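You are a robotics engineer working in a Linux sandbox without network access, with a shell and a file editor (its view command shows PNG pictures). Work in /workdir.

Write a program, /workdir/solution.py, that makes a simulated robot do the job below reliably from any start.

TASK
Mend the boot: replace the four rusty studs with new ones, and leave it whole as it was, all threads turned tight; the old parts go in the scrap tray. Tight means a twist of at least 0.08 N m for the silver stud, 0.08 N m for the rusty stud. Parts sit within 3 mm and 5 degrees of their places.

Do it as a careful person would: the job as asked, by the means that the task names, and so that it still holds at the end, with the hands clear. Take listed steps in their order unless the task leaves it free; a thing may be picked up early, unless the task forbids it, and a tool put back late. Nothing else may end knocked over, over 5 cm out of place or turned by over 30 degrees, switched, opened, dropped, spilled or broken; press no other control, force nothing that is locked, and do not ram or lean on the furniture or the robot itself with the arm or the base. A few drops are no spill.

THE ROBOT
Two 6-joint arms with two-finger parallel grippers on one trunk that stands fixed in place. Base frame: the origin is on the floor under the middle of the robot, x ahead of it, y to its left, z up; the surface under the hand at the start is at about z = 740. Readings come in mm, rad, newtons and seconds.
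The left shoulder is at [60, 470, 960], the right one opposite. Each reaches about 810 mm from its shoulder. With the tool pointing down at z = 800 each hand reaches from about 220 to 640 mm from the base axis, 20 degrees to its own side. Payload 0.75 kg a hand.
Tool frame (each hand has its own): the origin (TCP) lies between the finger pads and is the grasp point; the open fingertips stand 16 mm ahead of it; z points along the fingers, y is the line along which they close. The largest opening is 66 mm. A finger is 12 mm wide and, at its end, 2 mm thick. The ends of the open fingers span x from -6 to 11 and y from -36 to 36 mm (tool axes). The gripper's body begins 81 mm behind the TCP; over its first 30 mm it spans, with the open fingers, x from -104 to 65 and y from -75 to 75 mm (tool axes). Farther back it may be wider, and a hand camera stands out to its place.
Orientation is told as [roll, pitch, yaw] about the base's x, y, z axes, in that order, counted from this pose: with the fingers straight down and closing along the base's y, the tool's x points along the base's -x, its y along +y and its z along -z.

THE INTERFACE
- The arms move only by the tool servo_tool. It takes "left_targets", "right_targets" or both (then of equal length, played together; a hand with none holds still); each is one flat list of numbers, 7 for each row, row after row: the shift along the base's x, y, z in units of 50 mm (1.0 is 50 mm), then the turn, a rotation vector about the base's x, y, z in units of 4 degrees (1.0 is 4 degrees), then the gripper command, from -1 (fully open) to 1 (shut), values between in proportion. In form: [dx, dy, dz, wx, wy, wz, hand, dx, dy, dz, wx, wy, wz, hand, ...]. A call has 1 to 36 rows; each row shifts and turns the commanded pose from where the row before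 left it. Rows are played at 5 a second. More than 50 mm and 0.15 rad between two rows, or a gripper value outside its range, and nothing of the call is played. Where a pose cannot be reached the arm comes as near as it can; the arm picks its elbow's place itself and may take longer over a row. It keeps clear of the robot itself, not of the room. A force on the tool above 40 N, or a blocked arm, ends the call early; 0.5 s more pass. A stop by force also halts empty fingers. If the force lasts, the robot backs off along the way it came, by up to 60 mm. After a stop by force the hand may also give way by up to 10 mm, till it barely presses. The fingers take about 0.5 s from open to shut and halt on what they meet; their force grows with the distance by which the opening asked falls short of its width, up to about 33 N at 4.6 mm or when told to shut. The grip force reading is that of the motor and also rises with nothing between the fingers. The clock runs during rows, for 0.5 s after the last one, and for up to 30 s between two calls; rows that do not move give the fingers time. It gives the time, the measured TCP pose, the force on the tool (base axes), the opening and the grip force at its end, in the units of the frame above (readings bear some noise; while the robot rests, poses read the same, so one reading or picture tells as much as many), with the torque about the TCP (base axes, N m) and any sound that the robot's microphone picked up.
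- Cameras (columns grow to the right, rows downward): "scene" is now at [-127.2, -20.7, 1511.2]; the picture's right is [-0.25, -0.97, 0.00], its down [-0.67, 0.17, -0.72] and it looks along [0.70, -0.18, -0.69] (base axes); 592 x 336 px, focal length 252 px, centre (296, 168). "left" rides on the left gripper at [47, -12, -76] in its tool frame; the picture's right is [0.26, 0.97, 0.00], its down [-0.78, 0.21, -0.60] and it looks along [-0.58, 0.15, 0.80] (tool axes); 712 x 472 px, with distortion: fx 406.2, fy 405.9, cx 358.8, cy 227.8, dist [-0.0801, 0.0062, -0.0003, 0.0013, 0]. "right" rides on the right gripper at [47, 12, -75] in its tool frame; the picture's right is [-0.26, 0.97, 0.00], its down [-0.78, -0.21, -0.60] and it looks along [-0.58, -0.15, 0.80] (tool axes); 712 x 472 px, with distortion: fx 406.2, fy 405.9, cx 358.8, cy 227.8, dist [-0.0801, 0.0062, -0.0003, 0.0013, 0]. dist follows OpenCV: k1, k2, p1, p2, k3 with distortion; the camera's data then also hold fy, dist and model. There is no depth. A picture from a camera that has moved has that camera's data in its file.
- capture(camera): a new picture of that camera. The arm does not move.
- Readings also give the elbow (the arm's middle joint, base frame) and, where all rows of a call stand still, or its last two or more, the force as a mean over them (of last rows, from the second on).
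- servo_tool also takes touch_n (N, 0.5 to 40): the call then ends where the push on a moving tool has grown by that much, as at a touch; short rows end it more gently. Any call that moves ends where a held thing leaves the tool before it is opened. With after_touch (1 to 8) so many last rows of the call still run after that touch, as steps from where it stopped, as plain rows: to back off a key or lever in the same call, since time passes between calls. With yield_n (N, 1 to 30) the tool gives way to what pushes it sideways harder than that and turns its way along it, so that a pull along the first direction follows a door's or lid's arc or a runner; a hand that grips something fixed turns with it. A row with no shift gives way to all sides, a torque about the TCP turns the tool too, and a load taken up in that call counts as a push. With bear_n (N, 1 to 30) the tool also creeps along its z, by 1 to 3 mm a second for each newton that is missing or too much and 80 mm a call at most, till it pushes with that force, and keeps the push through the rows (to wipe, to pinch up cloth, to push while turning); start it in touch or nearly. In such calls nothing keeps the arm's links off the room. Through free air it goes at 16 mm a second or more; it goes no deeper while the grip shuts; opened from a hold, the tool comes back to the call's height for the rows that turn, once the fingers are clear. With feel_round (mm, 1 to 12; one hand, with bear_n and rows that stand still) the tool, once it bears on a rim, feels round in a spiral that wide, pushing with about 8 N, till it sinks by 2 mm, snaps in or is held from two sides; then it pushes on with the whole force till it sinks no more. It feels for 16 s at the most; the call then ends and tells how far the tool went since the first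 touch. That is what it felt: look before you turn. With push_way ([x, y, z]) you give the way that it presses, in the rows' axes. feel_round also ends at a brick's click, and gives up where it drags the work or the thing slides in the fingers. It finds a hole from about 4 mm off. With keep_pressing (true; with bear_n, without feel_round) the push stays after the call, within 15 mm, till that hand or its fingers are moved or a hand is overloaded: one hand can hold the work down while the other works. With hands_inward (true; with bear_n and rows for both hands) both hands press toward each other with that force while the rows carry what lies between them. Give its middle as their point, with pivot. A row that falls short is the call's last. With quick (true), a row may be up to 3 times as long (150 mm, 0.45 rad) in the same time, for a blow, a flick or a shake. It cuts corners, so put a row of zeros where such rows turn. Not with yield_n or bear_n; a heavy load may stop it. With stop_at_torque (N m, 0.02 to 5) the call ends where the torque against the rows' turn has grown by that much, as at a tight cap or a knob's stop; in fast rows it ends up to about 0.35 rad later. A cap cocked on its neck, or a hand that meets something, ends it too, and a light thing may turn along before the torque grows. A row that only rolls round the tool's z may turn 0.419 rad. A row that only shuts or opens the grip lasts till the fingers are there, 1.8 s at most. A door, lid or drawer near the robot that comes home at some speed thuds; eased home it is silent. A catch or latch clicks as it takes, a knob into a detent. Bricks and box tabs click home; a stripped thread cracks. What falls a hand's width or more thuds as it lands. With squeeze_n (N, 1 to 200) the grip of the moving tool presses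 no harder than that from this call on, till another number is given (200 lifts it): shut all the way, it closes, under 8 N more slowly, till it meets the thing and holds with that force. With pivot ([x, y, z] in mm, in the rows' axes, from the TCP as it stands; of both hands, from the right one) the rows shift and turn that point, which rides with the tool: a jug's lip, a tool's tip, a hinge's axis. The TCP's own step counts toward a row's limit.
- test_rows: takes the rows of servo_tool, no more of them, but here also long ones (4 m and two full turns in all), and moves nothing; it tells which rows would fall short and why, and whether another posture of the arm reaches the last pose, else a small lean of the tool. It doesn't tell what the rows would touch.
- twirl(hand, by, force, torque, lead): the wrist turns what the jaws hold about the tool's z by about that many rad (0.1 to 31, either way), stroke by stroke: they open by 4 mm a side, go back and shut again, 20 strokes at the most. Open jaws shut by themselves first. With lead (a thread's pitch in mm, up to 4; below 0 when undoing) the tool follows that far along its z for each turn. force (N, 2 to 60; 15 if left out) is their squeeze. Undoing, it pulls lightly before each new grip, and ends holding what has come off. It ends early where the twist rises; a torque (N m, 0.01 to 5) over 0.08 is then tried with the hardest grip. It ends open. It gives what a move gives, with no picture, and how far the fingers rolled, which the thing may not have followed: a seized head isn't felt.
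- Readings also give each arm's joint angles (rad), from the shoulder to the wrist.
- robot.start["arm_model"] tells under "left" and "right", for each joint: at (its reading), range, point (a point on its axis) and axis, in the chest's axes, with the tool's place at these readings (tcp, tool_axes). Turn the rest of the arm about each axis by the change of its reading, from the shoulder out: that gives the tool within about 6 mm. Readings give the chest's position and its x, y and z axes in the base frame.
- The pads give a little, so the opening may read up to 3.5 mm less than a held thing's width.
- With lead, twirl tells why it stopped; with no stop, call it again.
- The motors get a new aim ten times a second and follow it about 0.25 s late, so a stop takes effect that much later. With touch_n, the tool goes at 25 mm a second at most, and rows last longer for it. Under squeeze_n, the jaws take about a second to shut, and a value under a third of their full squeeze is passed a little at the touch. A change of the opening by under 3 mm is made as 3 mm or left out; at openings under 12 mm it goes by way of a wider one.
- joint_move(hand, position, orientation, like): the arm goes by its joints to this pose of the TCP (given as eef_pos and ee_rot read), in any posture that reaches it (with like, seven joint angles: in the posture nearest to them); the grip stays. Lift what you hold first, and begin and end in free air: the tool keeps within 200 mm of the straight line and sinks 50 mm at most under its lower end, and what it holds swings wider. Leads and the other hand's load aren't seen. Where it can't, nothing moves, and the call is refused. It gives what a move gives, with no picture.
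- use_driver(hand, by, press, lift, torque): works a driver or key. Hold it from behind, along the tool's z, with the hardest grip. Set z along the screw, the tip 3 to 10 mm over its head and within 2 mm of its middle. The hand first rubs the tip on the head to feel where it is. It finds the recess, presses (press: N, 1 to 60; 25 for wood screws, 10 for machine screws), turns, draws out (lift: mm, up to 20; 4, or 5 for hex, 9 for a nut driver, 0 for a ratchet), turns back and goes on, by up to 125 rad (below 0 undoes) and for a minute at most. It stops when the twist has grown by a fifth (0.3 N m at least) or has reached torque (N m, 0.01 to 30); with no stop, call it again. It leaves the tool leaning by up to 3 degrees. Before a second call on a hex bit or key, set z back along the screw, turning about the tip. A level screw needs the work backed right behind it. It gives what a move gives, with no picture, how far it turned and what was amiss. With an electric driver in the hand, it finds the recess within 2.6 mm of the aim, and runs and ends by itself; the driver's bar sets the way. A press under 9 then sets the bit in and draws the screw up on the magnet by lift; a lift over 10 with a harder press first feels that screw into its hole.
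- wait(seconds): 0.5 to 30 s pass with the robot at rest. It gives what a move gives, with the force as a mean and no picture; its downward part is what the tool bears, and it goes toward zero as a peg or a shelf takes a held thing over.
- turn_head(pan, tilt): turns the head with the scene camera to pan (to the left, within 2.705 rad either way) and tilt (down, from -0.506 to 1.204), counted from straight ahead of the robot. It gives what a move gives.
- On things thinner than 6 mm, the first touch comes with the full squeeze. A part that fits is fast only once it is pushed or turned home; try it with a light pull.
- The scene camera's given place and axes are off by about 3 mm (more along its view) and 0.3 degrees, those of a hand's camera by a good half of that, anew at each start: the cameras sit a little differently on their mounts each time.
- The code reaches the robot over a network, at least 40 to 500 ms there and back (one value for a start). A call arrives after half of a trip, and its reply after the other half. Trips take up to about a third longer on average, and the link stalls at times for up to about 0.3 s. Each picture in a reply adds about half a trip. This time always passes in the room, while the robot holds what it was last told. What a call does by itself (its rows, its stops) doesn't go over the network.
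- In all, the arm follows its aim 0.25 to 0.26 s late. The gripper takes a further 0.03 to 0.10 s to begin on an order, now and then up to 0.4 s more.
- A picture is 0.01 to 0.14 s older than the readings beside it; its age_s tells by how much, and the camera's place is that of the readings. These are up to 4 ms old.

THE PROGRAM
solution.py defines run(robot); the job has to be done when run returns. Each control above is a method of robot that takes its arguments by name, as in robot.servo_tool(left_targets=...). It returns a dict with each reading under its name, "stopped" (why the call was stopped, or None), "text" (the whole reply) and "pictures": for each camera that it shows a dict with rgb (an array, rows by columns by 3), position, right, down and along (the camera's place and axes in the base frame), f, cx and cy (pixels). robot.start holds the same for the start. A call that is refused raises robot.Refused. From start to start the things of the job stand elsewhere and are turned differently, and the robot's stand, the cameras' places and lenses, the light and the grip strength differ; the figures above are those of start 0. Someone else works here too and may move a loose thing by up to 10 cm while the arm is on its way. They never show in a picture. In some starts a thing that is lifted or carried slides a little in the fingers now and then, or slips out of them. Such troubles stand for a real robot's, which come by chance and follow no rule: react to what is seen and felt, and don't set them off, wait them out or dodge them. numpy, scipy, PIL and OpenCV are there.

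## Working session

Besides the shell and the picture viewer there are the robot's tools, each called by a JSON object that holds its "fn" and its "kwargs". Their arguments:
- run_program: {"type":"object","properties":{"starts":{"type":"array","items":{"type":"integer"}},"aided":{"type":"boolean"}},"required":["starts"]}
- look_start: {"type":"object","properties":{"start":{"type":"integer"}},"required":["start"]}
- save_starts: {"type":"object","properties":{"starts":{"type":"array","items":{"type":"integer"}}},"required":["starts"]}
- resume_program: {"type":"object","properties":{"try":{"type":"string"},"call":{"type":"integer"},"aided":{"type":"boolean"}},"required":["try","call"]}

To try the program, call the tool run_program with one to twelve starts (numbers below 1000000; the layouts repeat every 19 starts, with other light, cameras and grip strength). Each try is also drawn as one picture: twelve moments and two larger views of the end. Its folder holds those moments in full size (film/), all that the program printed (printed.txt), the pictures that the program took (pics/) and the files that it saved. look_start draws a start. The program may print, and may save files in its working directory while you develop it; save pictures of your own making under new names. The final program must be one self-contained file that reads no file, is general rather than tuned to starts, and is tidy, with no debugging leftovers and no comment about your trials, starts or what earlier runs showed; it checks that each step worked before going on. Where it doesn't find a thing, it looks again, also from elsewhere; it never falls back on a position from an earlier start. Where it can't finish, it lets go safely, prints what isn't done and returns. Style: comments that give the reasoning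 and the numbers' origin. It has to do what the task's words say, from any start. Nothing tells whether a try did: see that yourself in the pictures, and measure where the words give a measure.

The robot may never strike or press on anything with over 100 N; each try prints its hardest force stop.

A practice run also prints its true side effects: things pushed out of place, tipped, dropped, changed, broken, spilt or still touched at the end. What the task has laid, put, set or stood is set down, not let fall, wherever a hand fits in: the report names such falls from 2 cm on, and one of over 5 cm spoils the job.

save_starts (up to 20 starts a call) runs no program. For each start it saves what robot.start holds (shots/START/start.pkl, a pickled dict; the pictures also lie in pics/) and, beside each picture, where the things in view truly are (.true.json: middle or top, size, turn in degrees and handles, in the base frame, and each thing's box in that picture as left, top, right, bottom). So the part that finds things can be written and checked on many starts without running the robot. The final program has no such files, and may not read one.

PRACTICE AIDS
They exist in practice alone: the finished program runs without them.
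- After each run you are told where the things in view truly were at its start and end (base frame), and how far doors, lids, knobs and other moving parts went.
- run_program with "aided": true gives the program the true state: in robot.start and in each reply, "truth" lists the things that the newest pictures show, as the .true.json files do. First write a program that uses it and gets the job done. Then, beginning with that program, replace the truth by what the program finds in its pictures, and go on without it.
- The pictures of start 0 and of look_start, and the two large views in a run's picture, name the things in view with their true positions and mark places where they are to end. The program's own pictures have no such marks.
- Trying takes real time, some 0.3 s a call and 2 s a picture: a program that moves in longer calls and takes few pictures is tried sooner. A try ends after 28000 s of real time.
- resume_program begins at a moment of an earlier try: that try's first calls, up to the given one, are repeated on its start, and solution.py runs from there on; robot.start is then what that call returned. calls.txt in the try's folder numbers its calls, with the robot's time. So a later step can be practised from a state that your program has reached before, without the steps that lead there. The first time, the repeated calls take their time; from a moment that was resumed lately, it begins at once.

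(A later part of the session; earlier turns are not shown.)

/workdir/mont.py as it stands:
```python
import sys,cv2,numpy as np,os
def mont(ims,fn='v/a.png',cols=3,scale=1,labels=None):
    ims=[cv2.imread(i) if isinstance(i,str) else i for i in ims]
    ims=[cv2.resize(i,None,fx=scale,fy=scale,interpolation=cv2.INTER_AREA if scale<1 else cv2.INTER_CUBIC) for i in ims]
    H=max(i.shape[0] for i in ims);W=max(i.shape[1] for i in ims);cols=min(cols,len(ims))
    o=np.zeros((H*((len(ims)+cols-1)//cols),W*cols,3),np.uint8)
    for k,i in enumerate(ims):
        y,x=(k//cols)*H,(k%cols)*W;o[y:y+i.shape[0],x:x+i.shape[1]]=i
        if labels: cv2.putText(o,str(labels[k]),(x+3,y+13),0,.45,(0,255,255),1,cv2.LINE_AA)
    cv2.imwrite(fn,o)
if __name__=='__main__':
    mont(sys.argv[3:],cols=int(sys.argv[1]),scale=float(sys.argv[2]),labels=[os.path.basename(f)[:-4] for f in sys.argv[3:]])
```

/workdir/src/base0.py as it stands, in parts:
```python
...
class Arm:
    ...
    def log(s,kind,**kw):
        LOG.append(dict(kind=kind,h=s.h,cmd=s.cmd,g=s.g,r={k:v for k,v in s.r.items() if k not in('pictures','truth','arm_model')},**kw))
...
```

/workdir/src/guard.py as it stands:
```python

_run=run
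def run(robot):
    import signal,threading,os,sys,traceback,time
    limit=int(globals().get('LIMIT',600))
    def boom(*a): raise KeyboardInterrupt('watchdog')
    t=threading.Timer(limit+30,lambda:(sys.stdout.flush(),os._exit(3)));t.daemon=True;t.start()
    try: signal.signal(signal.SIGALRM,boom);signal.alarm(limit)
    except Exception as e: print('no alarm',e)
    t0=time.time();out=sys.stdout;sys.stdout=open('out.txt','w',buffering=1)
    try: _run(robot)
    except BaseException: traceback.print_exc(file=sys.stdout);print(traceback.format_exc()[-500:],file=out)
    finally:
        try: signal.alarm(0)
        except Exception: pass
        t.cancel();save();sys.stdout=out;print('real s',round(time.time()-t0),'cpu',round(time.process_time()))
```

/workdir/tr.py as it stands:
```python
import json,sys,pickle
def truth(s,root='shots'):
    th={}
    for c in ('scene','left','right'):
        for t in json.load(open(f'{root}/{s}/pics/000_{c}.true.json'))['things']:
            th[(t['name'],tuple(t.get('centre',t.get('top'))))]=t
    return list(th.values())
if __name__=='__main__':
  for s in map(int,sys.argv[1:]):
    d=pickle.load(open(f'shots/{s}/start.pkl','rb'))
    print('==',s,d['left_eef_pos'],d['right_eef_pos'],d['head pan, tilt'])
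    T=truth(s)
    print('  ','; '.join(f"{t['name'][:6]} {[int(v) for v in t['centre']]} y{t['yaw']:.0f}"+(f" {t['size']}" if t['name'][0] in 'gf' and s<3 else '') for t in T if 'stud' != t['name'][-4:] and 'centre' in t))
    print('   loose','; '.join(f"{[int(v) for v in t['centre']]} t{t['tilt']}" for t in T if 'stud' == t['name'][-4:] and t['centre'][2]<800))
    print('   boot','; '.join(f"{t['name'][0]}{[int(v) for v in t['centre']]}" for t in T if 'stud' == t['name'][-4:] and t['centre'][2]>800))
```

```bash
cd /workdir; mkdir -p p; cat > p/10_geometry.py <<'E'
"""Replace the four rusty studs of an upturned football boot with the four new ones.

Lengths are in mm, angles in rad; a pose is a 4 x 4 matrix.
"""
import itertools

import cv2
import numpy as np
from scipy.optimize import least_squares
from scipy.spatial.transform import Rotation

# ---------------------------------------------------------------------------- the things
TABLE = 740.0                  # from the task
SEAT = TABLE + 131.0           # middle of a seated stud's barrel, measured on the boot's stand

# Outlines as (radius, height over the barrel's middle), measured in close pictures.
STEM = [(2.5, -9.4), (2.5, -4.0)]
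BOSS = [(10.5, -10.0), (10.5, -4.0)]
BARREL = [(9.15, -4.0), (9.15, 4.0), (6.9, 5.5)]
NEW_TIP = [(4.8, 11.6)]
WORN_TIP = [(6.3, 7.8)]


class Trouble(Exception):
    """A step did not work, and trying it again has not helped."""


# ---------------------------------------------------------------------------- geometry
UP = np.array([0.0, 0.0, 1.0])
DOWNWARD = np.diag([-1.0, 1.0, -1.0])      # the tool's axes at roll = pitch = yaw = 0
norm, inverse = np.linalg.norm, np.linalg.inv


def unit(v):
    return np.asarray(v, float) / (norm(v, axis=-1, keepdims=True) + 1e-12)


def wrap(angle, period=2 * np.pi):
    return (angle + period / 2) % period - period / 2


def bearing(v):
    return np.arctan2(v[1], v[0])


def direction(tilt, azimuth):
    """Unit vector(s) that lean by tilt from the vertical toward azimuth."""
    tilt, azimuth = np.broadcast_arrays(tilt, azimuth)
    return np.stack([np.sin(tilt) * np.cos(azimuth), np.sin(tilt) * np.sin(azimuth), np.cos(tilt)], -1)


def turn(vector):
    return cv2.Rodrigues(np.asarray(vector, float))[0]


def turn_vector(matrix):
    return Rotation.from_matrix(matrix[:3, :3]).as_rotvec()


def turn_between(a, b):
    return turn(unit(np.cross(a, b)) * np.arccos(np.clip(a @ b, -1, 1)))


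def about_y(angle):
    c, s = np.cos(angle), np.sin(angle)
    return np.array([[c, 0, s], [0, 1, 0], [-s, 0, c]])


def about_z(angle):
    c, s = np.cos(angle), np.sin(angle)
    return np.array([[c, -s, 0], [s, c, 0], [0, 0, 1]])


def frame(axes, point, inner=(0, 0, 0)):
    """The pose with these axes whose own point `inner` lies at `point`."""
    pose = np.eye(4)
    pose[:3, :3], pose[:3, 3] = axes, point - axes @ inner
    return pose


def carry(pose, points):
    return np.asarray(points, float) @ pose[:3, :3].T + pose[:3, 3]


def shifted(pose, step):
    return frame(pose[:3, :3], pose[:3, 3] + step)


def blend(a, b, share):
    spin = turn_vector(b @ inverse(a))
    return frame(turn(spin * share) @ a[:3, :3], a[:3, 3] + (b - a)[:3, 3] * share)


def attitude(azimuth, tilt, roll=0.0):
    """Tool axes with the fingers leaning toward azimuth; roll 0 has the camera underneath."""
    return about_z(azimuth) @ about_y(-tilt) @ DOWNWARD @ about_z(roll)


def climb(score, guess, spread, rounds=7, count=150):
    """Maximise a score that is too rough for gradients by the cross-entropy method."""
    dice = np.random.default_rng(0)
    guess, cover = np.array(guess, float), np.diag(np.square(spread))
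    for _ in range(rounds):
        root = np.linalg.cholesky(cover + 1e-12 * np.eye(len(guess)))
        trials = guess + dice.standard_normal((count, len(guess))) @ root.T
        steps = trials[np.argsort(-score(trials))[:count // 8]] - guess
        cover = 0.25 * cover + 0.75 * steps.T @ steps / len(steps)
        guess = guess + steps.mean(0)
    return guess, score(guess[None])[0]


E
cat > p/20_vision.py <<'E'
# ---------------------------------------------------------------------------- seeing
FINGERTIP = 16.0               # ahead of the TCP, from the task
FULL_GAP = 66.0


def finger_corners(back, side, gap):
    """A finger's cross-section `back` mm behind its end: inner corners first, camera side second.

    The taper was measured from the fingers' outline in the hand cameras."""
    low, high, thick = -1.5 - 0.21 * back, 8.2 + 0.21 * back, 2 + 0.39 * min(back, 52)
    return np.array([[x, side * (gap / 2 + y), FINGERTIP - back] for y in (0, thick) for x in (low, high)])


class View:
    """A hand camera's picture; its place follows the arm's calibration as that gets better."""

    def __init__(self, arm, picture, joints, gap):
        self.arm, self.joints, self.gap, self.rgb = arm, joints, gap, picture["rgb"]
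        self.lens = np.array([[picture["f"], 0, picture["cx"]], [0, picture["fy"], picture["cy"]], [0, 0, 1]])
        self.distortion = np.asarray(picture["dist"], float)
        self.free = np.zeros(self.rgb.shape[:2], np.uint8)      # 1 where no finger is in the way
        self.free[2:-2, 2:-2] = 1
        for side in (-1, 1):
            knuckle = finger_corners(70, side, gap) + [[0, 0, 0], [10, 0, 0]] * 2
            for part in ([finger_corners(0, side, gap), finger_corners(52, side, gap)],
                         [finger_corners(50, side, gap), knuckle]):
                hull = cv2.convexHull(np.int32(self.pixels(np.vstack(part), arm.mount)))
                cv2.fillConvexPoly(self.free, hull, 0)
                cv2.polylines(self.free, [hull], True, 0, 8)

    @property
    def tool(self):
        return self.arm.true_pose(self.joints)

    @property
    def camera(self):
        return self.tool @ self.arm.mount

    def pixels(self, points, camera=None):
        camera = self.camera if camera is None else camera
        seen = (points - camera[:3, 3]) @ camera[:3, :3]
        x, y = (seen[..., i] / np.maximum(seen[..., 2], 1) for i in (0, 1))
        k1, k2, p1, p2 = self.distortion[:4]
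        rr = np.minimum(x * x + y * y, 4)
        scale = 1 + k1 * rr + k2 * rr * rr + 2 * (p1 * y + p2 * x)
        return np.stack([x * scale + p2 * rr, y * scale + p1 * rr], -1) @ self.lens[:2, :2] + self.lens[:2, 2]

    def on_level(self, pixels, height):
        """Where the rays through these pixels meet a level plane."""
        flat = cv2.undistortPoints(np.asarray(pixels, float).reshape(-1, 1, 2), self.lens, self.distortion)
        camera = self.camera
        rays = np.c_[flat[:, 0], np.ones(len(flat))] @ camera[:3, :3].T
        return camera[:3, 3] + rays * (height - camera[2, 3]) / np.minimum(rays[:, 2:], -0.01)

    def shows(self, point, radius=10.0):
        """The share of a ball round the point that lies in the picture and beside the fingers."""
        spots = point + radius * np.vstack([np.eye(3), -np.eye(3), np.zeros(3)]) @ self.camera[:3, :3].T
        return sample(self.free, self.pixels(spots)[None], cv2.INTER_NEAREST).mean()

    def colours(self):
        return cv2.split(cv2.GaussianBlur(self.rgb.astype(np.float32), (0, 0), 1))


def sample(image, pixels, method=cv2.INTER_LINEAR):
    return cv2.remap(image, pixels.astype(np.float32), None, method)


def fit_mount(view):
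    """The camera's true place on the hand, from where the dark fingers show in its picture."""
    share = np.linspace(0.1, 0.9, 16)[:, None]
    points, outward = [], []
    for side in (-1, 1):
        end, root = finger_corners(0, side, view.gap), finger_corners(33, side, view.gap)
        for a, b in ((root[3], end[3]), (end[1], end[0]), (end[0], root[0])):
            along = unit(np.diff(view.pixels(np.array([a, b]), view.arm.mount), axis=0)[0])
            points.append(a + share * (b - a))
            outward += [side * np.array([-along[1], along[0]])] * len(share)
    points, outward, step = np.vstack(points), np.array(outward), np.zeros(3)
    for blur in (5.0, 2.0, 1.0):
        grey = cv2.GaussianBlur(view.rgb.astype(np.float32).mean(2), (0, 0), blur)

        def contrast(steps):
            edge = view.pixels(points - steps[:, None], view.arm.mount)
            rise = sample(grey, edge + blur * outward) - sample(grey, edge - blur * outward)
            return np.sqrt(np.maximum(rise, 0)).mean(1)
        step = climb(contrast, step, [0.4 * blur] * 3, rounds=10)[0]
    return shifted(view.arm.mount, step)


class Shape:
    """The visible edges of a turned part, tabulated by the angle between its axis and the eye."""
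    STEP, SAMPLES = np.radians(3), 96

    def __init__(self, outline, faint):
        radii, heights = np.array(outline).T
        self.points, self.tangents, self.length = [], [], []
        for angle in np.arange(61) * self.STEP:
            eye = direction(angle, 0)
            points, tangents = self.edges(outline, faint, eye)
            ray = points[:, None] + np.arange(0.5, 24, 0.75)[:, None] * eye
            solid = np.interp(ray[..., 2], heights + np.arange(len(radii)) * 1e-6, radii, 0, 0)
            hidden = (norm(ray[..., :2], axis=-1) < solid - 0.03).any(1)
            run = np.cumsum(norm(np.cross(tangents, eye), axis=1) * ~hidden)
            chosen = np.searchsorted(run, (np.arange(self.SAMPLES) + 0.5) / self.SAMPLES * run[-1])
            self.points.append(points[chosen])
            self.tangents.append(unit(tangents[chosen]))
            self.length.append(run[-1])
        self.points, self.tangents, self.length = map(np.float32, (self.points, self.tangents, self.length))

    @staticmethod
    def edges(outline, faint, eye):
        """Points on the rims and flanks, with tangents as long as the piece each stands for."""
        points, tangents = [], []
        for index, (radius, height) in enumerate(outline):
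            angles = np.linspace(0, 2 * np.pi, int(12 * radius), endpoint=False)
            points.append(radius * direction(np.pi / 2, angles) + height * UP)
            weight = radius * angles[1] * (0.5 if index in faint else 1)
            tangents.append(weight * direction(np.pi / 2, angles + np.pi / 2))
        share = (np.arange(12)[:, None] + 0.5) / 12
        for (r0, h0), (r1, h1) in zip(outline, outline[1:]):
            cosine = (r1 - r0) * eye[2] / ((h1 - h0) * eye[0] + 1e-9)
            if abs(cosine) < 1 and h1 > h0:
                for side in (-1, 1):
                    out = direction(np.pi / 2, side * np.arccos(cosine))
                    a, b = out * r0 + h0 * UP, out * r1 + h1 * UP
                    points.append(a + share * (b - a))
                    tangents.append(np.tile((b - a) / 12, (12, 1)))
        return np.vstack(points), np.vstack(tangents)


# Hollow corners give weaker edges than rims do, so they count half.
LOOSE = {"new": Shape(STEM + BARREL + NEW_TIP, (1, 4)), "rusty": Shape(STEM + BARREL + WORN_TIP, (1, 4, 5))}
SEATED = {"new": Shape(BOSS + BARREL + NEW_TIP, (1, 4)), "rusty": Shape(BOSS + BARREL + WORN_TIP, (1, 4, 5))}


class Patch:
    """The part of a picture round one point, as a field of edge directions.

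    Bright steel mirrors its surroundings and has no colour of its own, so studs are matched by
    the direction of edges alone, whichever side is the darker."""
    SCALE, MIDDLE = 4, 88      # pixels per mm, and the 22 mm to each side that this gives

    def __init__(self, view, point):
        camera = view.camera
        self.eye, self.distance = camera[:3, 3], norm(point - camera[:3, 3])
        ahead = unit(point - self.eye)
        right = unit(np.cross(camera[:3, 1], ahead))
        self.axes = np.c_[right, np.cross(ahead, right), ahead]
        steps = np.arange(-self.MIDDLE, self.MIDDLE + 1) / self.SCALE
        pixels = view.pixels(point + np.dstack(np.meshgrid(steps, steps)) @ self.axes.T[:2])
        self.rgb = sample(view.rgb, pixels, cv2.INTER_CUBIC)
        self.free = sample(view.free, pixels, cv2.INTER_NEAREST)
        grain = float(self.distance / view.lens[0, 0] * self.SCALE)     # one camera pixel, in ours
        light = cv2.GaussianBlur(np.log(self.rgb.astype(np.float32) + 25), (0, 0), max(0.7 * grain, 0.9))
        gx, gy = (cv2.Scharr(light, -1, *order, scale=grain / 32) for order in ((1, 0), (0, 1)))
        power = (gx * gx + gy * gy).mean(2) + 0.012 ** 2                # the cameras' noise
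        level = np.sqrt(power * cv2.GaussianBlur(power, (0, 0), 2 * max(grain, 1.3)))
        self.sharp = np.dstack([(gx * gx - gy * gy).mean(2), (2 * gx * gy).mean(2)]) * (self.free / level)[..., None]
        self.soft = cv2.GaussianBlur(self.sharp, (0, 0), 0.55 * self.SCALE)

    def outline(self, shape, centres, axes):
        centres, axes = np.float32((centres - self.eye) @ self.axes), np.float32(axes @ self.axes)
        eye = -centres / norm(centres, axis=1, keepdims=True)
        row = np.rint(np.arccos(np.clip((eye * axes).sum(1), -1, 1)) / shape.STEP).astype(int)
        across = np.float32(unit(np.cross(axes, eye) + 1e-7))
        own = np.stack([np.cross(across, axes), across, axes], 1)
        points, tangents = shape.points[row] @ own + centres[:, None], shape.tangents[row] @ own
        flat = points[..., :2] / points[..., 2:]
        pixels = flat * float(self.distance * self.SCALE) + self.MIDDLE
        return pixels, tangents[..., :2] - flat * tangents[..., 2:], shape.length[row]

    def score(self, shape, centres, axes, soft=False):
        """How well each pose of the shape agrees: about 0 by chance, 0.5 to 1.3 when right."""
        pixels, tangents, length = self.outline(shape, *np.broadcast_arrays(centres, axes))
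        field = sample(self.soft if soft else self.sharp, pixels)
        tx, ty = tangents[..., 0], tangents[..., 1]
        agreement = (field[..., 0] * (ty * ty - tx * tx) - field[..., 1] * 2 * tx * ty) / (tx * tx + ty * ty + 1e-6)
        return agreement.mean(1) * np.sqrt(length / 110)


def spot_upright(view, shape, guess, reach=5.0):
    """Find an upright shape near the guess in one picture; gives its middle and the score."""
    patch = Patch(view, guess)
    steps = np.arange(-reach, reach + 0.1, 0.5)
    trials = guess + np.dstack(np.meshgrid(steps, steps)).reshape(-1, 2) @ patch.axes.T[:2]
    best = trials[np.argmax(patch.score(shape, trials, UP, soft=True))]
    step, score = climb(lambda x: patch.score(shape, best + x @ patch.axes.T, UP), np.zeros(3), [0.3, 0.3, 2.0])
    return best + patch.axes @ step, score


def blobs(mask, least=12):
    """The connected parts of a mask, each as an array of its pixels."""
    count, labels, stats, _ = cv2.connectedComponentsWithStats(mask.astype(np.uint8))
    return [np.argwhere(labels[y:y + h, x:x + w] == index)[:, ::-1] + [x, y]
            for index, (x, y, w, h, area) in enumerate(stats) if index and area >= least]


E
cat > p/30_arm.py <<'E'
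# ---------------------------------------------------------------------------- the arms
# Link lengths as robot.start["arm_model"] gives them; its third joint is a dummy.
UPPER_ARM, FOREARM, HAND = np.array([60.0, 0.0, 300.0]), 300.0, 199.7
KINK = np.arctan2(UPPER_ARM[0], UPPER_ARM[2])


class Arm:
    """One arm, moved in true poses: its readings are corrected by what its camera has shown."""

    def __init__(self, robot, side):
        self.robot, self.side, self.reply = robot, side, robot.start
        model = robot.start["arm_model"][side]
        self.shoulder = np.round(np.add(model["point"][1], robot.start["chest position"]))
        self.low, self.high = np.delete(model["range"], 2, 0).T
        self.sense = np.array([1, 1, 1, 1, 1, 1] if side == "right" else [-1, 1, 1, -1, 1, -1])
        self.offsets, self.rise = np.zeros(6), 0.0              # true minus read: joints, height
        self.given_mount = inverse(self.read_pose()) @ self.camera_pose(robot.start["pictures"][side])
        self.mount = self.given_mount
        self.command, self.opening, self.squeeze = self.joints, FULL_GAP, 200
        self.heading = np.zeros(6)                              # which way each joint moved last
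        # Sag and friction of each joint in rad per unit of load(): start values from free moves.
        self.lag = np.array([[0, 2], [24, 17], [13, 11], [0, 3], [6, 3], [0, 3]]) / 1000
        self.lag_weight = np.tile(np.eye(2), (6, 1, 1))

    # ---- kinematics
    def forward(self, joints):
        q = joints * self.sense
        upper = about_z(q[0]) @ about_y(q[1])
        fore = upper @ about_y(q[2])
        hand = fore @ about_z(q[3]) @ about_y(q[4]) @ about_z(q[5])
        return frame(hand, self.shoulder + upper @ UPPER_ARM + fore[:, 2] * FOREARM + hand[:, 2] * HAND)

    def backward(self, pose):
        """Joint angles for a pose, elbow up and wrist unflipped, whatever their limits."""
        wrist, upper = pose[:3, 3] - pose[:3, 2] * HAND - self.shoulder, norm(UPPER_ARM)
        bend = np.arccos(np.clip((wrist @ wrist - upper ** 2 - FOREARM ** 2) / (2 * upper * FOREARM), -1, 1))
        lean = np.arctan2(norm(wrist[:2]), wrist[2]) - np.arctan2(FOREARM * np.sin(bend), upper + FOREARM * np.cos(bend))
        rest = (about_z(bearing(wrist)) @ about_y(lean + bend)).T @ pose[:3, :3]
        return self.sense * [bearing(wrist), lean - KINK, bend + KINK, bearing(rest[:, 2]),
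                             np.arccos(np.clip(rest[2, 2], -1, 1)), np.arctan2(rest[2, 1], -rest[2, 0])]

    def true_pose(self, joints):
        return shifted(self.forward(joints + self.offsets), self.rise * UP)

    def joints_for(self, pose):
        return self.backward(shifted(pose, -self.rise * UP)) - self.offsets

    def room(self, pose, bend=0.55):
        """How far (rad) the pose is from the nearest limit; below 0 it is out of reach.

        With the elbow bent by less than `bend` the readings stray by up to 15 mm, and with a
        nearly straight wrist the two rolls swing about."""
        joints = self.joints_for(pose)
        return min((joints - self.low).min() - 0.03, (self.high - joints).min() - 0.03,
                   joints[2] - KINK - bend, joints[4] - 0.2)

    # ---- readings
    def reading(self, name):
        return np.asarray(self.reply[f"{self.side}_{name}"], float)

    def read_pose(self):
        return frame(Rotation.from_euler("xyz", self.reading("ee_rot")).as_matrix() @ DOWNWARD, self.reading("eef_pos"))

    @staticmethod
    def camera_pose(picture):
        axes = np.array([picture["right"], picture["down"], picture["along"]]).T
        return frame(turn(turn_vector(axes)), np.asarray(picture["position"], float))

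    @property
    def joints(self):
        return self.backward(self.read_pose())

    @property
    def pose(self):
        return self.true_pose(self.joints)

    @property
    def gap(self):
        return float(self.reading("finger_gap"))

    def look(self):
        picture = self.robot.capture(camera=self.side)["pictures"][self.side]
        return View(self, picture, self.backward(self.camera_pose(picture) @ inverse(self.given_mount)), self.gap)

    # ---- moving
    @staticmethod
    def load(joints):
        """The weight on each joint, as a share of what it bears with the arm level."""
        q = joints
        fore = np.sin(q[1] + q[2])
        hand = fore * np.cos(q[4]) + np.cos(q[1] + q[2]) * np.sin(q[4]) * np.cos(q[3])
        return np.array([1, 0.5 * np.sin(q[1] + KINK) + 0.4 * fore + 0.1 * hand, 0.75 * fore + 0.25 * hand, 1, 1, 1])

    def lead(self, joints, heading):
        """How far the command has to lie beyond these angles to hold them against sag and friction."""
        return self.load(joints) * (self.lag[:, 1] * heading - self.lag[:, 0])

    def send(self, commands, **options):
        """Play commanded joint angles as rows of servo_tool; gives the reason of a stop, or None."""
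        rows, last, grip = [], self.forward(self.command), 1 - 2 * self.opening / FULL_GAP
        for command in commands:
            pose = self.forward(command)
            step, spin = (pose - last)[:3, 3], turn_vector(pose @ inverse(last))
            rolls = norm(np.cross(spin, pose[:3, 2])) < 1e-4
            parts = int(max(norm(step) / 48, norm(spin) / (0.4 if rolls else 0.145))) + 1
            rows += [[*step / parts / 50, *np.degrees(spin) / parts / 4, grip]] * parts
            last = pose
        self.command = commands[-1]
        for first in range(0, len(rows), 36):
            targets = {f"{self.side}_targets": np.ravel(rows[first:first + 36]).tolist()}
            self.reply = self.robot.servo_tool(**targets, **options)
            if self.reply["stopped"]:
                self.heading = np.zeros(6)
                self.command = self.joints + self.lead(self.joints, self.heading)
                return self.reply["stopped"]
        return None

    def follow(self, path, rest=0, **options):
        """Go through these joint angles, with the command led across each joint's friction band."""
        start = last = self.joints
        trim = self.command - start - self.lead(start, self.heading)     # what the lag model misses here
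        commands, since = [], np.zeros(6)
        for joints in path:
            moves = abs(joints - last) > SLACK
            heading = np.where(moves, np.sign(joints - last), self.heading)
            since = np.where(heading == self.heading, since, 0) + moves * abs(joints - last)
            self.heading, last = heading, np.where(moves, joints, last)
            commands.append(last + self.lead(last, heading) + trim * np.exp(-norm((joints - start)[:5]) / 0.5))
        stopped = self.send(commands + commands[-1:] * rest, **options)
        if rest and not stopped and not options:
            self.learn_lag(since > 0.03)
        return stopped

    def learn_lag(self, moved):
        """Update sag and friction of the joints that have just run freely (recursive least squares)."""
        joints = self.joints
        miss = np.clip(self.command - joints - self.lead(joints, self.heading), -0.015, 0.015)
        for i in np.flatnonzero(moved):
            slope = self.load(joints)[i] * np.array([-1, self.heading[i]])
            self.lag_weight[i] += np.outer(slope, slope)
            self.lag[i] += np.linalg.solve(self.lag_weight[i], slope) * miss[i]

    def line(self, goal, speed=20.0, start=None):
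        """Joint angles along a straight way, `speed` mm a row at the most."""
        start = self.pose if start is None else start
        count = int(max(norm((goal - start)[:3, 3]) / speed, norm(turn_vector(goal @ inverse(start))) / 0.1)) + 1
        return [self.joints_for(blend(start, goal, (i + 1) / count)) for i in range(count)]

    def swing(self, start, goal):
        """Joint angles from one pose to another, evenly in the joints, so never out of reach."""
        a, b = self.joints_for(start), self.joints_for(goal)
        count = int(max(abs(b - a) / [0.07, 0.07, 0.09, 0.13, 0.13, 0.14])) + 2
        return [a + (b - a) * (i + 1) / count for i in range(count)]

    def settle(self, goal, within=0.6, tries=5):
        """Correct until the fingertips are at the goal; gives what is left of the error."""
        for attempt in range(tries + 1):
            miss = norm(carry(self.pose, GRIP) - carry(goal, GRIP))
            if attempt == tries or miss < within and norm(turn_vector(goal @ inverse(self.pose))) < 0.015:
                return miss
            self.follow([self.joints_for(goal)], rest=2)


SLACK = np.array([0.5, 0.8, 1.0, 2.0, 2.0, 5.0]) / 1000
GRIP = np.array([0.0, 0.0, 13.0])


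E
cat > p/40_calib.py <<'E'
# ---------------------------------------------------------------------------- calibration
class Survey:
    """Fits an arm's joint offsets, and the places of some marks of known height, to their pixels."""
    # How far each offset (rad) and the height (mm) may be off; the task names 2 to 6 degrees in all.
    # The waist's offset only turns this arm's whole map, so it is left alone.
    DOUBT = np.array([0.0, 0.006, 0.006, 0.07, 0.07, 0.07, 5.0])

    def __init__(self, arm, marks):
        self.arm, self.marks, self.sightings = arm, np.array(marks), []

    def add(self, view, indices, pixels):
        if len(indices):
            self.sightings.append((view, list(indices), np.array(pixels)))

    def match(self, view, pixels):
        """Pair fresh pixels with the marks by the common shift that brings most of them together."""
        if len(pixels) < 2:
            return
        apart = view.on_level(pixels, self.marks[0, 2])[:, None] - self.marks
        shift = max(apart.reshape(-1, 3), key=lambda s: (norm(apart - s, axis=2) < 15).sum() - norm(s) / 40)
        found, indices = np.nonzero(norm(apart - shift, axis=2) < 15)
        if len(found) >= 2:
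            self.add(view, indices, np.array(pixels)[found])

    def solve(self):
        """Gives the typical miss in pixels."""
        def misses(x):
            self.arm.offsets, self.arm.rise = x[:6] * self.DOUBT[:6], x[6] * self.DOUBT[6]
            self.marks[:, :2] = before + x[7:].reshape(-1, 2)
            seen = [(view.pixels(self.marks[indices]) - pixels).ravel() for view, indices, pixels in self.sightings]
            return np.concatenate([0.5 * x[:7], 0.001 * x[7:]] + seen)
        before = self.marks[:, :2].copy()
        guess = np.r_[np.r_[self.arm.offsets, self.arm.rise] / (self.DOUBT + 1e-12), np.zeros(before.size)]
        best = least_squares(misses, guess, loss="soft_l1", max_nfev=30, ftol=1e-4, x_scale=1).x
        return np.median(abs(misses(best)[len(best):]))


def rust_mask(view):
    red, green, blue = view.colours()
    return (red > 1.2 * green) & (green > 1.25 * blue) & (green > 0.42 * red) & (red > blue + 14) & (view.free > 0)


def rust_spots(view, height):
    """Pixels at the middle of each stud-sized patch of rust at this height."""
    spots, eye = [], view.camera[:3, 3]
    for blob in blobs(cv2.morphologyEx(rust_mask(view).astype(np.uint8), cv2.MORPH_CLOSE, np.ones((3, 3))), 40):
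        point = view.on_level(blob.mean(0), height)[0]
        scale = (point - eye) @ view.camera[:3, 2] / view.lens[0, 0]
        short, long = 4 * scale * np.sqrt(np.linalg.eigvalsh(np.cov(blob.T)))
        if short > 11 and long < 28 and view.shows(point, 11) > 0.9:
            spots.append(blob.mean(0))
    return spots


E
cat > off.py <<'E'
"offline helpers: load parts, rebuild Views from saved pictures"
import glob,pickle,json,os,time,sys
for _f in sorted(glob.glob('p/*.py')): exec(compile(open(_f).read(),_f,'exec'))
from mont import mont
from tr import truth
np.set_printoptions(precision=2,suppress=True,linewidth=170)
class Fake:
    def __init__(s,start): s.start=pickle.load(open(f'shots/{start}/start.pkl','rb'))
def load_view(arm,f,gap=66):
    pic=json.load(open(f[:-4]+'.json'));pic['rgb']=cv2.imread(f)[...,::-1].copy()
    for k,v in arm.robot.start['pictures'][arm.side].items(): pic.setdefault(k,v)
    v=View(arm,pic,arm.backward(arm.camera_pose(pic)@inverse(arm.given_mount)),gap);v.file=f;return v
def drawp(view,shape,p,a=UP,gam=.6,sc=1.5):
    P=Patch(view,p);im=(255*(P.rgb/255.)**gam).astype(np.uint8);im[P.free==0]//=2;im=cv2.resize(im,None,fx=sc,fy=sc)
    for u in P.outline(shape,p[None],a[None])[0][0]: cv2.circle(im,tuple(np.rint((u+.5)*sc-.5).astype(int)),0,(0,255,0))
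    return im[::-1,::-1,::-1].copy()
E
cat runs/007_start2/pics/086_right.json; cat > b6.py <<'E'
exec(open('off.py').read())
ims=[]
for s in(2,8,6):
    A=Arm(Fake(s),'right');F=sorted(glob.glob(f'runs/007_start{s}/pics/*_right.png'))
    M=[fit_mount(load_view(A,f)) for f in F[:12:3]];print([m[:3,3] for m in M]);A.mount=np.median(M,0)
    V=[load_view(A,f) for f in F];V=[v for v in V if v.joints[2]>.75]
    S=[rust_spots(v,SEAT+3) for v in V];print([len(x) for x in S])
    k=[len(x) for x in S].index(4);sv=Survey(A,V[k].on_level(S[k],SEAT+2));t=time.time()
    for v,x in zip(V,S): sv.match(v,x);m=sv.solve() if sv.sightings else 0
    print(m,np.degrees(A.offsets),A.rise,time.time()-t)
    sv=Survey(A,sv.marks-2*UP);dd=[]
    for v in V:
        R=[(i,*spot_upright(v,SEATED['rusty'],m)) for i,m in enumerate(sv.marks) if v.shows(m)>.9]
        sv.add(v,[r[0] for r in R],[v.pixels(r[1]) for r in R]);dd+=[(v,*r) for r in R]
    print(sv.solve(),np.degrees(A.offsets),A.rise,time.time()-t)
    e=np.array([(norm(p-v.camera[:3,3])-norm(sv.marks[i]-v.camera[:3,3]),sc) for v,i,p,sc in dd]);print(' depth,score',e.mean(0),e.std(0),e.min(0))
    T=np.array([t['centre'] for t in truth(s) if t['name'][0]=='r']);print([(m-T[norm(T-m,axis=1).argmin()])[:2] for m in sv.marks])
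    ims+=[drawp(v,SEATED['rusty'],sv.marks[i]) for v,i,p,sc in dd[::len(dd)//5][:5]]
    pickle.dump((A.offsets,A.rise,A.mount,sv.marks),open(f'rc{s}.pkl','wb'))
mont(ims,cols=5)
E
python b6.py
```

```text
{"position": [409.3, -190.2, 1120.9], "right": [0.1789, 0.9748, -0.1328], "down": [0.8885, -0.102, 0.4475], "along": [0.4227, -0.1981, -0.8844], "f": 406.2, "cx": 358.8, "cy": 227.8, "fy": 405.9, "dist": [-0.0801, 0.0062, -0.0003, 0.0013, 0], "model": "radial", "age_s": 0.115}[array([ 48.05,  12.61, -75.58]), array([ 48.04,  12.56, -75.55]), array([ 48.07,  12.56, -75.72]), array([ 48.08,  12.6 , -75.68])]
[4, 4, 4, 2, 3, 4, 3, 4, 4, 3, 4, 4, 3, 4, 4, 3, 4, 3, 3, 3, 4, 4, 4, 4]
0.32931512530390705 [ 0.   -0.47  0.08 -3.56 -2.    0.08] -1.4307020442656626 1.959873914718628
0.3031395466271931 [ 0.   -0.22  0.11 -3.53 -2.05  0.13] -0.07034079177567384 3.460507869720459
 depth,score [-2.83  1.29] [2.43 0.13] [-14.19   0.59]
[array([11.3 , -9.91]), array([ 10.93, -10.7 ]), array([ -58.95, -334.66]), array([ 11.78, -11.97])]
[array([ 48.67,  13.71, -76.62]), array([ 48.77,  13.82, -76.87]), array([ 48.68,  13.75, -76.81]), array([ 48.64,  13.68, -76.63])]
[3, 4, 4, 3, 3, 4, 4, 4, 4, 3, 4, 4, 4, 3, 3, 4, 4, 3, 4, 4, 3, 4, 4, 2]
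0.2821036420528742 [ 0.   -0.27  0.36  4.96 -1.25  1.78] 2.4456356522579066 1.7437586784362793
0.26669234672736764 [ 0.   -0.12  0.38  4.94 -1.29  1.8 ] 2.3471612395571624 3.3227832317352295
 depth,score [-2.46  1.3 ] [1.98 0.1 ] [-10.38   1.09]
[array([-3.46, 13.49]), array([-1.94, 15.44]), array([-4.02, 17.36]), array([-2.05, 17.52])]
[array([ 47.01,  12.62, -76.45]), array([ 46.97,  12.54, -76.4 ]), array([ 46.84,  12.4 , -75.97]), array([ 46.98,  12.61, -76.46])]
[4, 4, 3, 1, 1, 4, 2, 4, 4, 2, 3, 4, 4, 2, 1, 4, 4, 4, 4, 4, 4, 4, 4]
0.2849444056050885 [ 0.   -0.01 -0.53  4.11  0.1   0.13] -0.03305628792534113 0.8078370094299316
0.2344569797112115 [ 0.   -0.03 -0.57  4.1   0.15  0.09] -1.6032030693913444 1.898242473602295
 depth,score [-1.59  1.24] [3.43 0.1 ] [-13.65   1.01]
[array([-1.51, 11.32]), array([-1.1 , 12.29]), array([-4.2 , 14.45]), array([-2.92, 14.2 ])]
```

View /workdir/v/a.png

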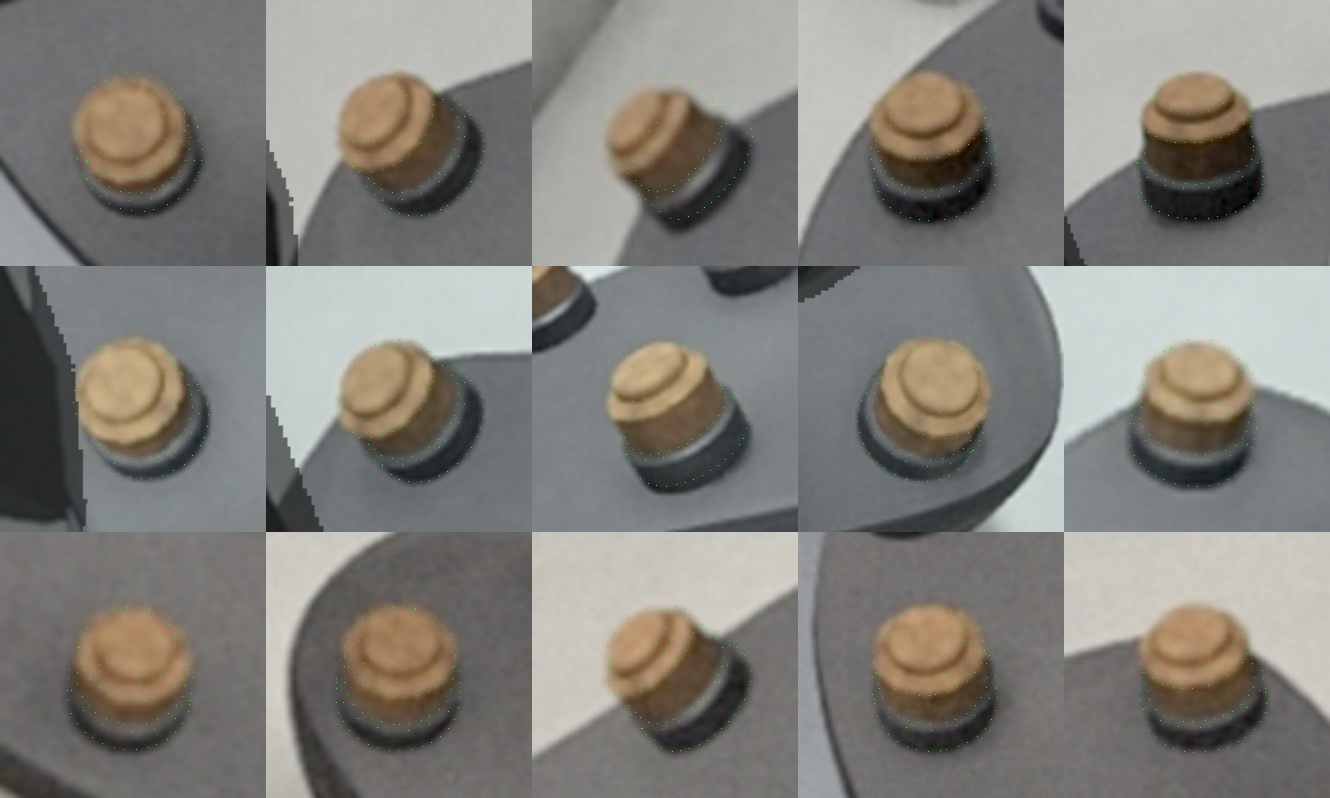

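```bash
cd /workdir; ls p
```

```text
10_geometry.py
20_vision.py
30_arm.py
40_calib.py
```

```bash
cd /workdir; cat > p/35_room.py <<'E'
# ---------------------------------------------------------------------------- keeping clear
def box(centre, yaw, half_length, half_width, top):
    """An obstacle that stands on the table."""
    return [centre[0], centre[1], yaw, half_length, half_width, top]


def lattice(x, y, z, step=18):
    return np.array(list(itertools.product(*(np.linspace(a, b, int((b - a) / step) + 2) for a, b in (x, y, z)))))


# Crossbar, hand camera, the bracket opposite it, and the wrist; from the task and from pictures.
BODY = np.vstack([lattice((-25, 33), (-75, 75), (-110, -81), 30), lattice((30, 65), (-30, 30), (-100, -72), 30),
                  lattice((-104, -55), (-23, 23), (-130, -85), 30), lattice((-35, 35), (-35, 35), (-230, -130), 50)])


def finger_points(gap):
    corners = np.array([finger_corners(back, side, gap) for side in (-1, 1) for back in (0, 5, 11, 18, 28, 40, 52, 66)])
    return np.vstack([corners.reshape(-1, 3), corners[:, :2].mean(1), corners[:, 2:].mean(1)])


def clearance(points, boxes):
    """The least distance from any of the points to the table or a box."""
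    least = points[:, 2].min() - TABLE
    if len(boxes):
        x, y, yaw, half_length, half_width, top = np.array(boxes).T
        dx, dy = points[:, :1] - x, points[:, 1:2] - y
        outside = np.array([abs(dx * np.cos(yaw) + dy * np.sin(yaw)) - half_length,
                            abs(dy * np.cos(yaw) - dx * np.sin(yaw)) - half_width, points[:, 2:] - top])
        least = min(least, (norm(np.maximum(outside, 0), axis=0) + np.minimum(outside.max(0), 0)).min())
    return least


def travel(arm, goal, boxes, margin=25.0, rest=3):
    """Swing to the goal by the lowest way that keeps the margin, or what the two ends leave of it."""
    start, hand = arm.pose, np.vstack([finger_points(max(arm.gap, arm.opening)), BODY])
    need = min(margin, *(clearance(carry(end, hand), boxes) - 2 for end in (start, goal)))
    for height in min(start[2, 3], goal[2, 3]) + np.arange(0, 300, 25):
        ends = [shifted(end, max(height - end[2, 3], 0) * UP) for end in (start, goal)]
        stops = [start] + ends + [goal]
        path = [q for a, b in zip(stops, stops[1:]) if not np.allclose(a, b) for q in arm.swing(a, b)]
        if all(clearance(carry(arm.true_pose(q), hand), boxes) >= need for q in path):
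            return arm.follow(path or [arm.joints], rest=rest)
    raise Trouble("no free way for the arm")


def viewpoint(arm, target, distance, tilt=0.0, roll=0.0, side=0.0):
    """The tool pose whose camera looks at the target, tilted further where the reach needs it."""
    for more in np.arange(0, 1.0, 0.1):
        outward = bearing(target - arm.shoulder)
        axes = turn(direction(np.pi / 2, outward) * side) @ attitude(outward, tilt + more, roll)
        pose = frame(axes, target, carry(arm.mount, distance * UP))
        if arm.room(pose, bend=0.7) > 0:
            return pose
    return None


E
cat > p/50_boot.py <<'E'
# ---------------------------------------------------------------------------- the boot
ANYTHING = [box((550, -200), 0, 330, 800, SEAT + 25)]      # nothing on the table stands higher


def seated_rust(view):
    """Rust spots that have a dark sole round them and a seated stud's outline."""
    found = []
    for spot in rust_spots(view, SEAT + 2):
        point = view.on_level(spot, SEAT + 2)[0]
        nearer = unit(view.camera[:3, 3] - point)
        if max(spot_upright(view, SEATED["rusty"], point + nearer * step)[1] for step in (-15, 0, 15)) > 0.75:
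            found.append(spot)
    return found


class Boot:
    def __init__(self, arm):
        self.arm = arm
        self.calibrate(*self.search())

    def search(self):
        arm = self.arm
        view = arm.look()
        places = [arm.shoulder + direction(np.pi / 2, way) * far for far in (480, 330, 620) for way in (0.5, 1.0, 0.0)]
        for attempt in range(14):
            spots = seated_rust(view)
            if len(spots) == 4 and attempt:
                return view, spots
            near = len(spots) and attempt % 3 < 2
            target = view.on_level(spots, SEAT).mean(0) if near else np.r_[places[attempt % len(places)][:2], SEAT]
            travel(arm, viewpoint(arm, target, 290, -0.3, 0.4 * (attempt % 3 - 1)), ANYTHING)
            view = arm.look()
        raise Trouble("the boot's four rusty studs were not found")

    def calibrate(self, view, spots):
        arm = self.arm
        survey = Survey(arm, view.on_level(spots, SEAT + 2))
        survey.match(view, spots)
        views, middle = [view], survey.marks.mean(0)
        for distance, tilt, roll, side in ((220, -0.4, 0.5, 0), (200, -0.1, 1.5, 0.3), (230, 0.3, 2.6, 0), (220, 0.2, 0, 0.3),
                                           (200, -0.2, -0.6, -0.3), (200, 0.1, -1.6, -0.3), (240, 0.4, -2.6, 0)):
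            pose = viewpoint(arm, middle, distance, tilt, roll, side)
            if pose is not None:
                travel(arm, shifted(pose, max(SEAT + 70 - pose[2, 3], 0) * UP), ANYTHING)
                views.append(arm.look())
                survey.match(views[-1], rust_spots(views[-1], SEAT + 2))
                survey.solve()
        arm.mount = np.median([fit_mount(view) for view in views], axis=0)
        survey.solve()
        self.survey = Survey(arm, survey.marks - 2 * UP)
        for view in views:
            found = {i: spot_upright(view, SEATED["rusty"], mark) for i, mark in enumerate(self.seats) if view.shows(mark) > 0.9}
            good = [i for i in found if found[i][1] > 0.8]
            self.survey.add(view, good, [view.pixels(found[i][0]) for i in good])
        miss = self.survey.solve()
        note("boot", miss, np.degrees(arm.offsets), arm.rise, arm.mount[:3, 3], self.seats[:, :2], [len(s[1]) for s in self.survey.sightings])

    @property
    def seats(self):
        return self.survey.marks


E
cat > src/dev.py <<'E'

# ======== dev only
import pickle, time
np.set_printoptions(precision=2, suppress=True, linewidth=200)
LOG = []; STATE = {'n': 0, 't': 0}
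def note(*a): print(f"[{STATE['n']} {STATE['t']:.0f}s]", *[round(float(x), 2) if isinstance(x, (float, np.floating)) else (x.round(2).tolist() if isinstance(x, np.ndarray) else x) for x in a])
def save(): pickle.dump(LOG, open('log.pkl', 'wb'))
class Spy:
    def __init__(s, r): s.r = r; s.start = r.start; s.Refused = r.Refused
    def __getattr__(s, k):
        def f(**kw):
            STATE['n'] += 1; r = getattr(s.r, k)(**kw); STATE['t'] = r.get('time_s', STATE['t'])
            if r.get('truth') and k == 'capture': STATE['truth'] = r['truth']
            LOG.append(dict(n=STATE['n'], call=k, kw={a: (len(b) // 7 if a.endswith('targets') else b) for a, b in kw.items()}, r={a: b for a, b in r.items() if a not in ('pictures', 'arm_model') and (a != 'truth' or k == 'capture')}))
            if r.get('stopped'): note('STOP', k, r['stopped'])
            extra = [l for l in r['text'].split('\n') if 'sound' in l.lower() or 'heard' in l.lower()]
            if extra: note('SOUND', extra)
            return r
        return f
_look = Arm.look
def _l(s):
    v = _look(s); v.n = STATE['n']; LOG[-1]['cal'] = (s.offsets.copy(), s.rise, s.mount.copy(), s.gap, s.given_mount); v.truth = STATE.get('truth'); return v
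Arm.look = _l
def show(A, t=''):
    T = A.pose; note(t, carry(T, GRIP), 'tilt', np.degrees(T[:2, 2]), 'F', A.reading('wrist_force'), A.reading('wrist_torque'), 'gap', A.gap, float(A.reading('grip_force')))
def tr(kind='stud'):
    return [(t['name'][0], t['centre'], t['yaw'], t['tilt']) for t in STATE.get('truth') or [] if t['name'].endswith(kind)]
_run0 = run
def run(robot): _run0(Spy(robot))
E
cat > src/e5.py <<'E'
LIMIT=700
def run(robot):
    A=Arm(robot,'right');L=Arm(robot,'left')
    travel(L,frame(attitude(0,0),np.array([350,470,1020.])),ANYTHING)
    B=Boot(A);print(A.lag*1000)
    seat=min(B.seats,key=lambda s:norm(s-A.shoulder)).copy();az=bearing(seat-A.shoulder)
    mode=[t for t in robot.start['truth'] if t['name'].endswith('boot')][0]['centre'][0]
    near=lambda:[t for t in tr() if norm(np.array(t[1][:2])-seat[:2])<30]
    A.opening=30
    R=attitude(az,0,2.5 if mode!=494 else 0)
    G=frame(R,seat,GRIP);travel(A,shifted(G,45*UP),[]);A.follow(A.line(shifted(G,18*UP),8),rest=2);show(A)
    def settle(G):
        for k in range(5):
            e=(A.joints-A.joints_for(G))*1000;note('  err',carry(A.pose,GRIP)-carry(G,GRIP),e.round(1),A.heading)
            if norm(carry(A.pose,GRIP)-carry(G,GRIP))<.5: break
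            A.follow([A.joints_for(G)],rest=2)
    settle(shifted(G,18*UP))
    v=A.look();p,sc=spot_upright(v,SEATED['rusty'],seat);p2=v.on_level(v.pixels(p),SEAT)[0];note('seen',p-seat,p2-seat,sc,near());seat=p2
    G=frame(R,seat,GRIP);A.follow(A.line(shifted(G,1.5*UP),4),rest=2);settle(G)
    v=A.look();p,sc=spot_upright(v,SEATED['rusty'],seat);note('seen',p-seat,v.on_level(v.pixels(p),SEAT)[0]-seat,sc)
    def relax(k):
        q=A.joints;h=k*np.sign(A.joints_for(shifted(A.pose,UP))-q)*[0,1,1,0,1,0];c=A.command+A.lead(q,h)-A.lead(q,A.heading);A.heading=h;A.send([c]*2)
    relax(0);show(A,'relaxed')
    if mode==494:
        for k in range(4):
            A.reply=robot.twirl(hand='right',by=-10.,force=20,lead=-0.8);print(A.reply['text'][:300],'...',A.reply['text'][-300:]);show(A,'twirl');A.look();note(near())
            if A.gap<20: break
        A.follow(A.line(shifted(A.pose,20*UP),3),rest=2);show(A);A.look();note(near());return
    for k in range(8):
        A.opening=0;A.send([A.command]*2);show(A,'shut')
        if k==0: A.look()
        for j in range(2 if k else 5):
            n=10 if k else 4
            A.send([A.command-[0,0,0,0,0,.262*(i+1)] for i in range(n)]);show(A,' turned')
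        A.look();note(near())
        T=A.pose;A.follow(A.line(shifted(T,5*UP),1.5),rest=2);show(A,'pull')
        if A.pose[2,3]-T[2,3]>2.5:
            A.look();note(near());A.follow(A.line(shifted(T,25*UP),4),rest=2);show(A,'out');A.look();note(near())
            if A.gap>10: break
        A.command=A.joints+A.lead(A.joints,0);A.heading=np.zeros(6);A.send([A.command]*2)
        A.opening=28;A.send([A.command]*2);show(A,'open')
        q=A.joints;q2=A.joints_for(shifted(G,.5*(k+1)*UP));A.follow([q+(q2-q)*t for t in np.linspace(0,1,16)[1:]],rest=2);settle(shifted(G,.5*(k+1)*UP))
    T=A.pose
    for d in([0,25,0],[-30,0,0]): A.follow(A.line(shifted(T,T[:3,:3]@d+10*UP),8),rest=3);A.look()
E
cat > mk.sh <<'E'
#!/bin/bash
cat p/*.py "$@" src/dev.py src/guard.py > solution.py && python -c "import solution"
E
chmod +x mk.sh; ./mk.sh src/e5.py
```

```text
(no output)
```

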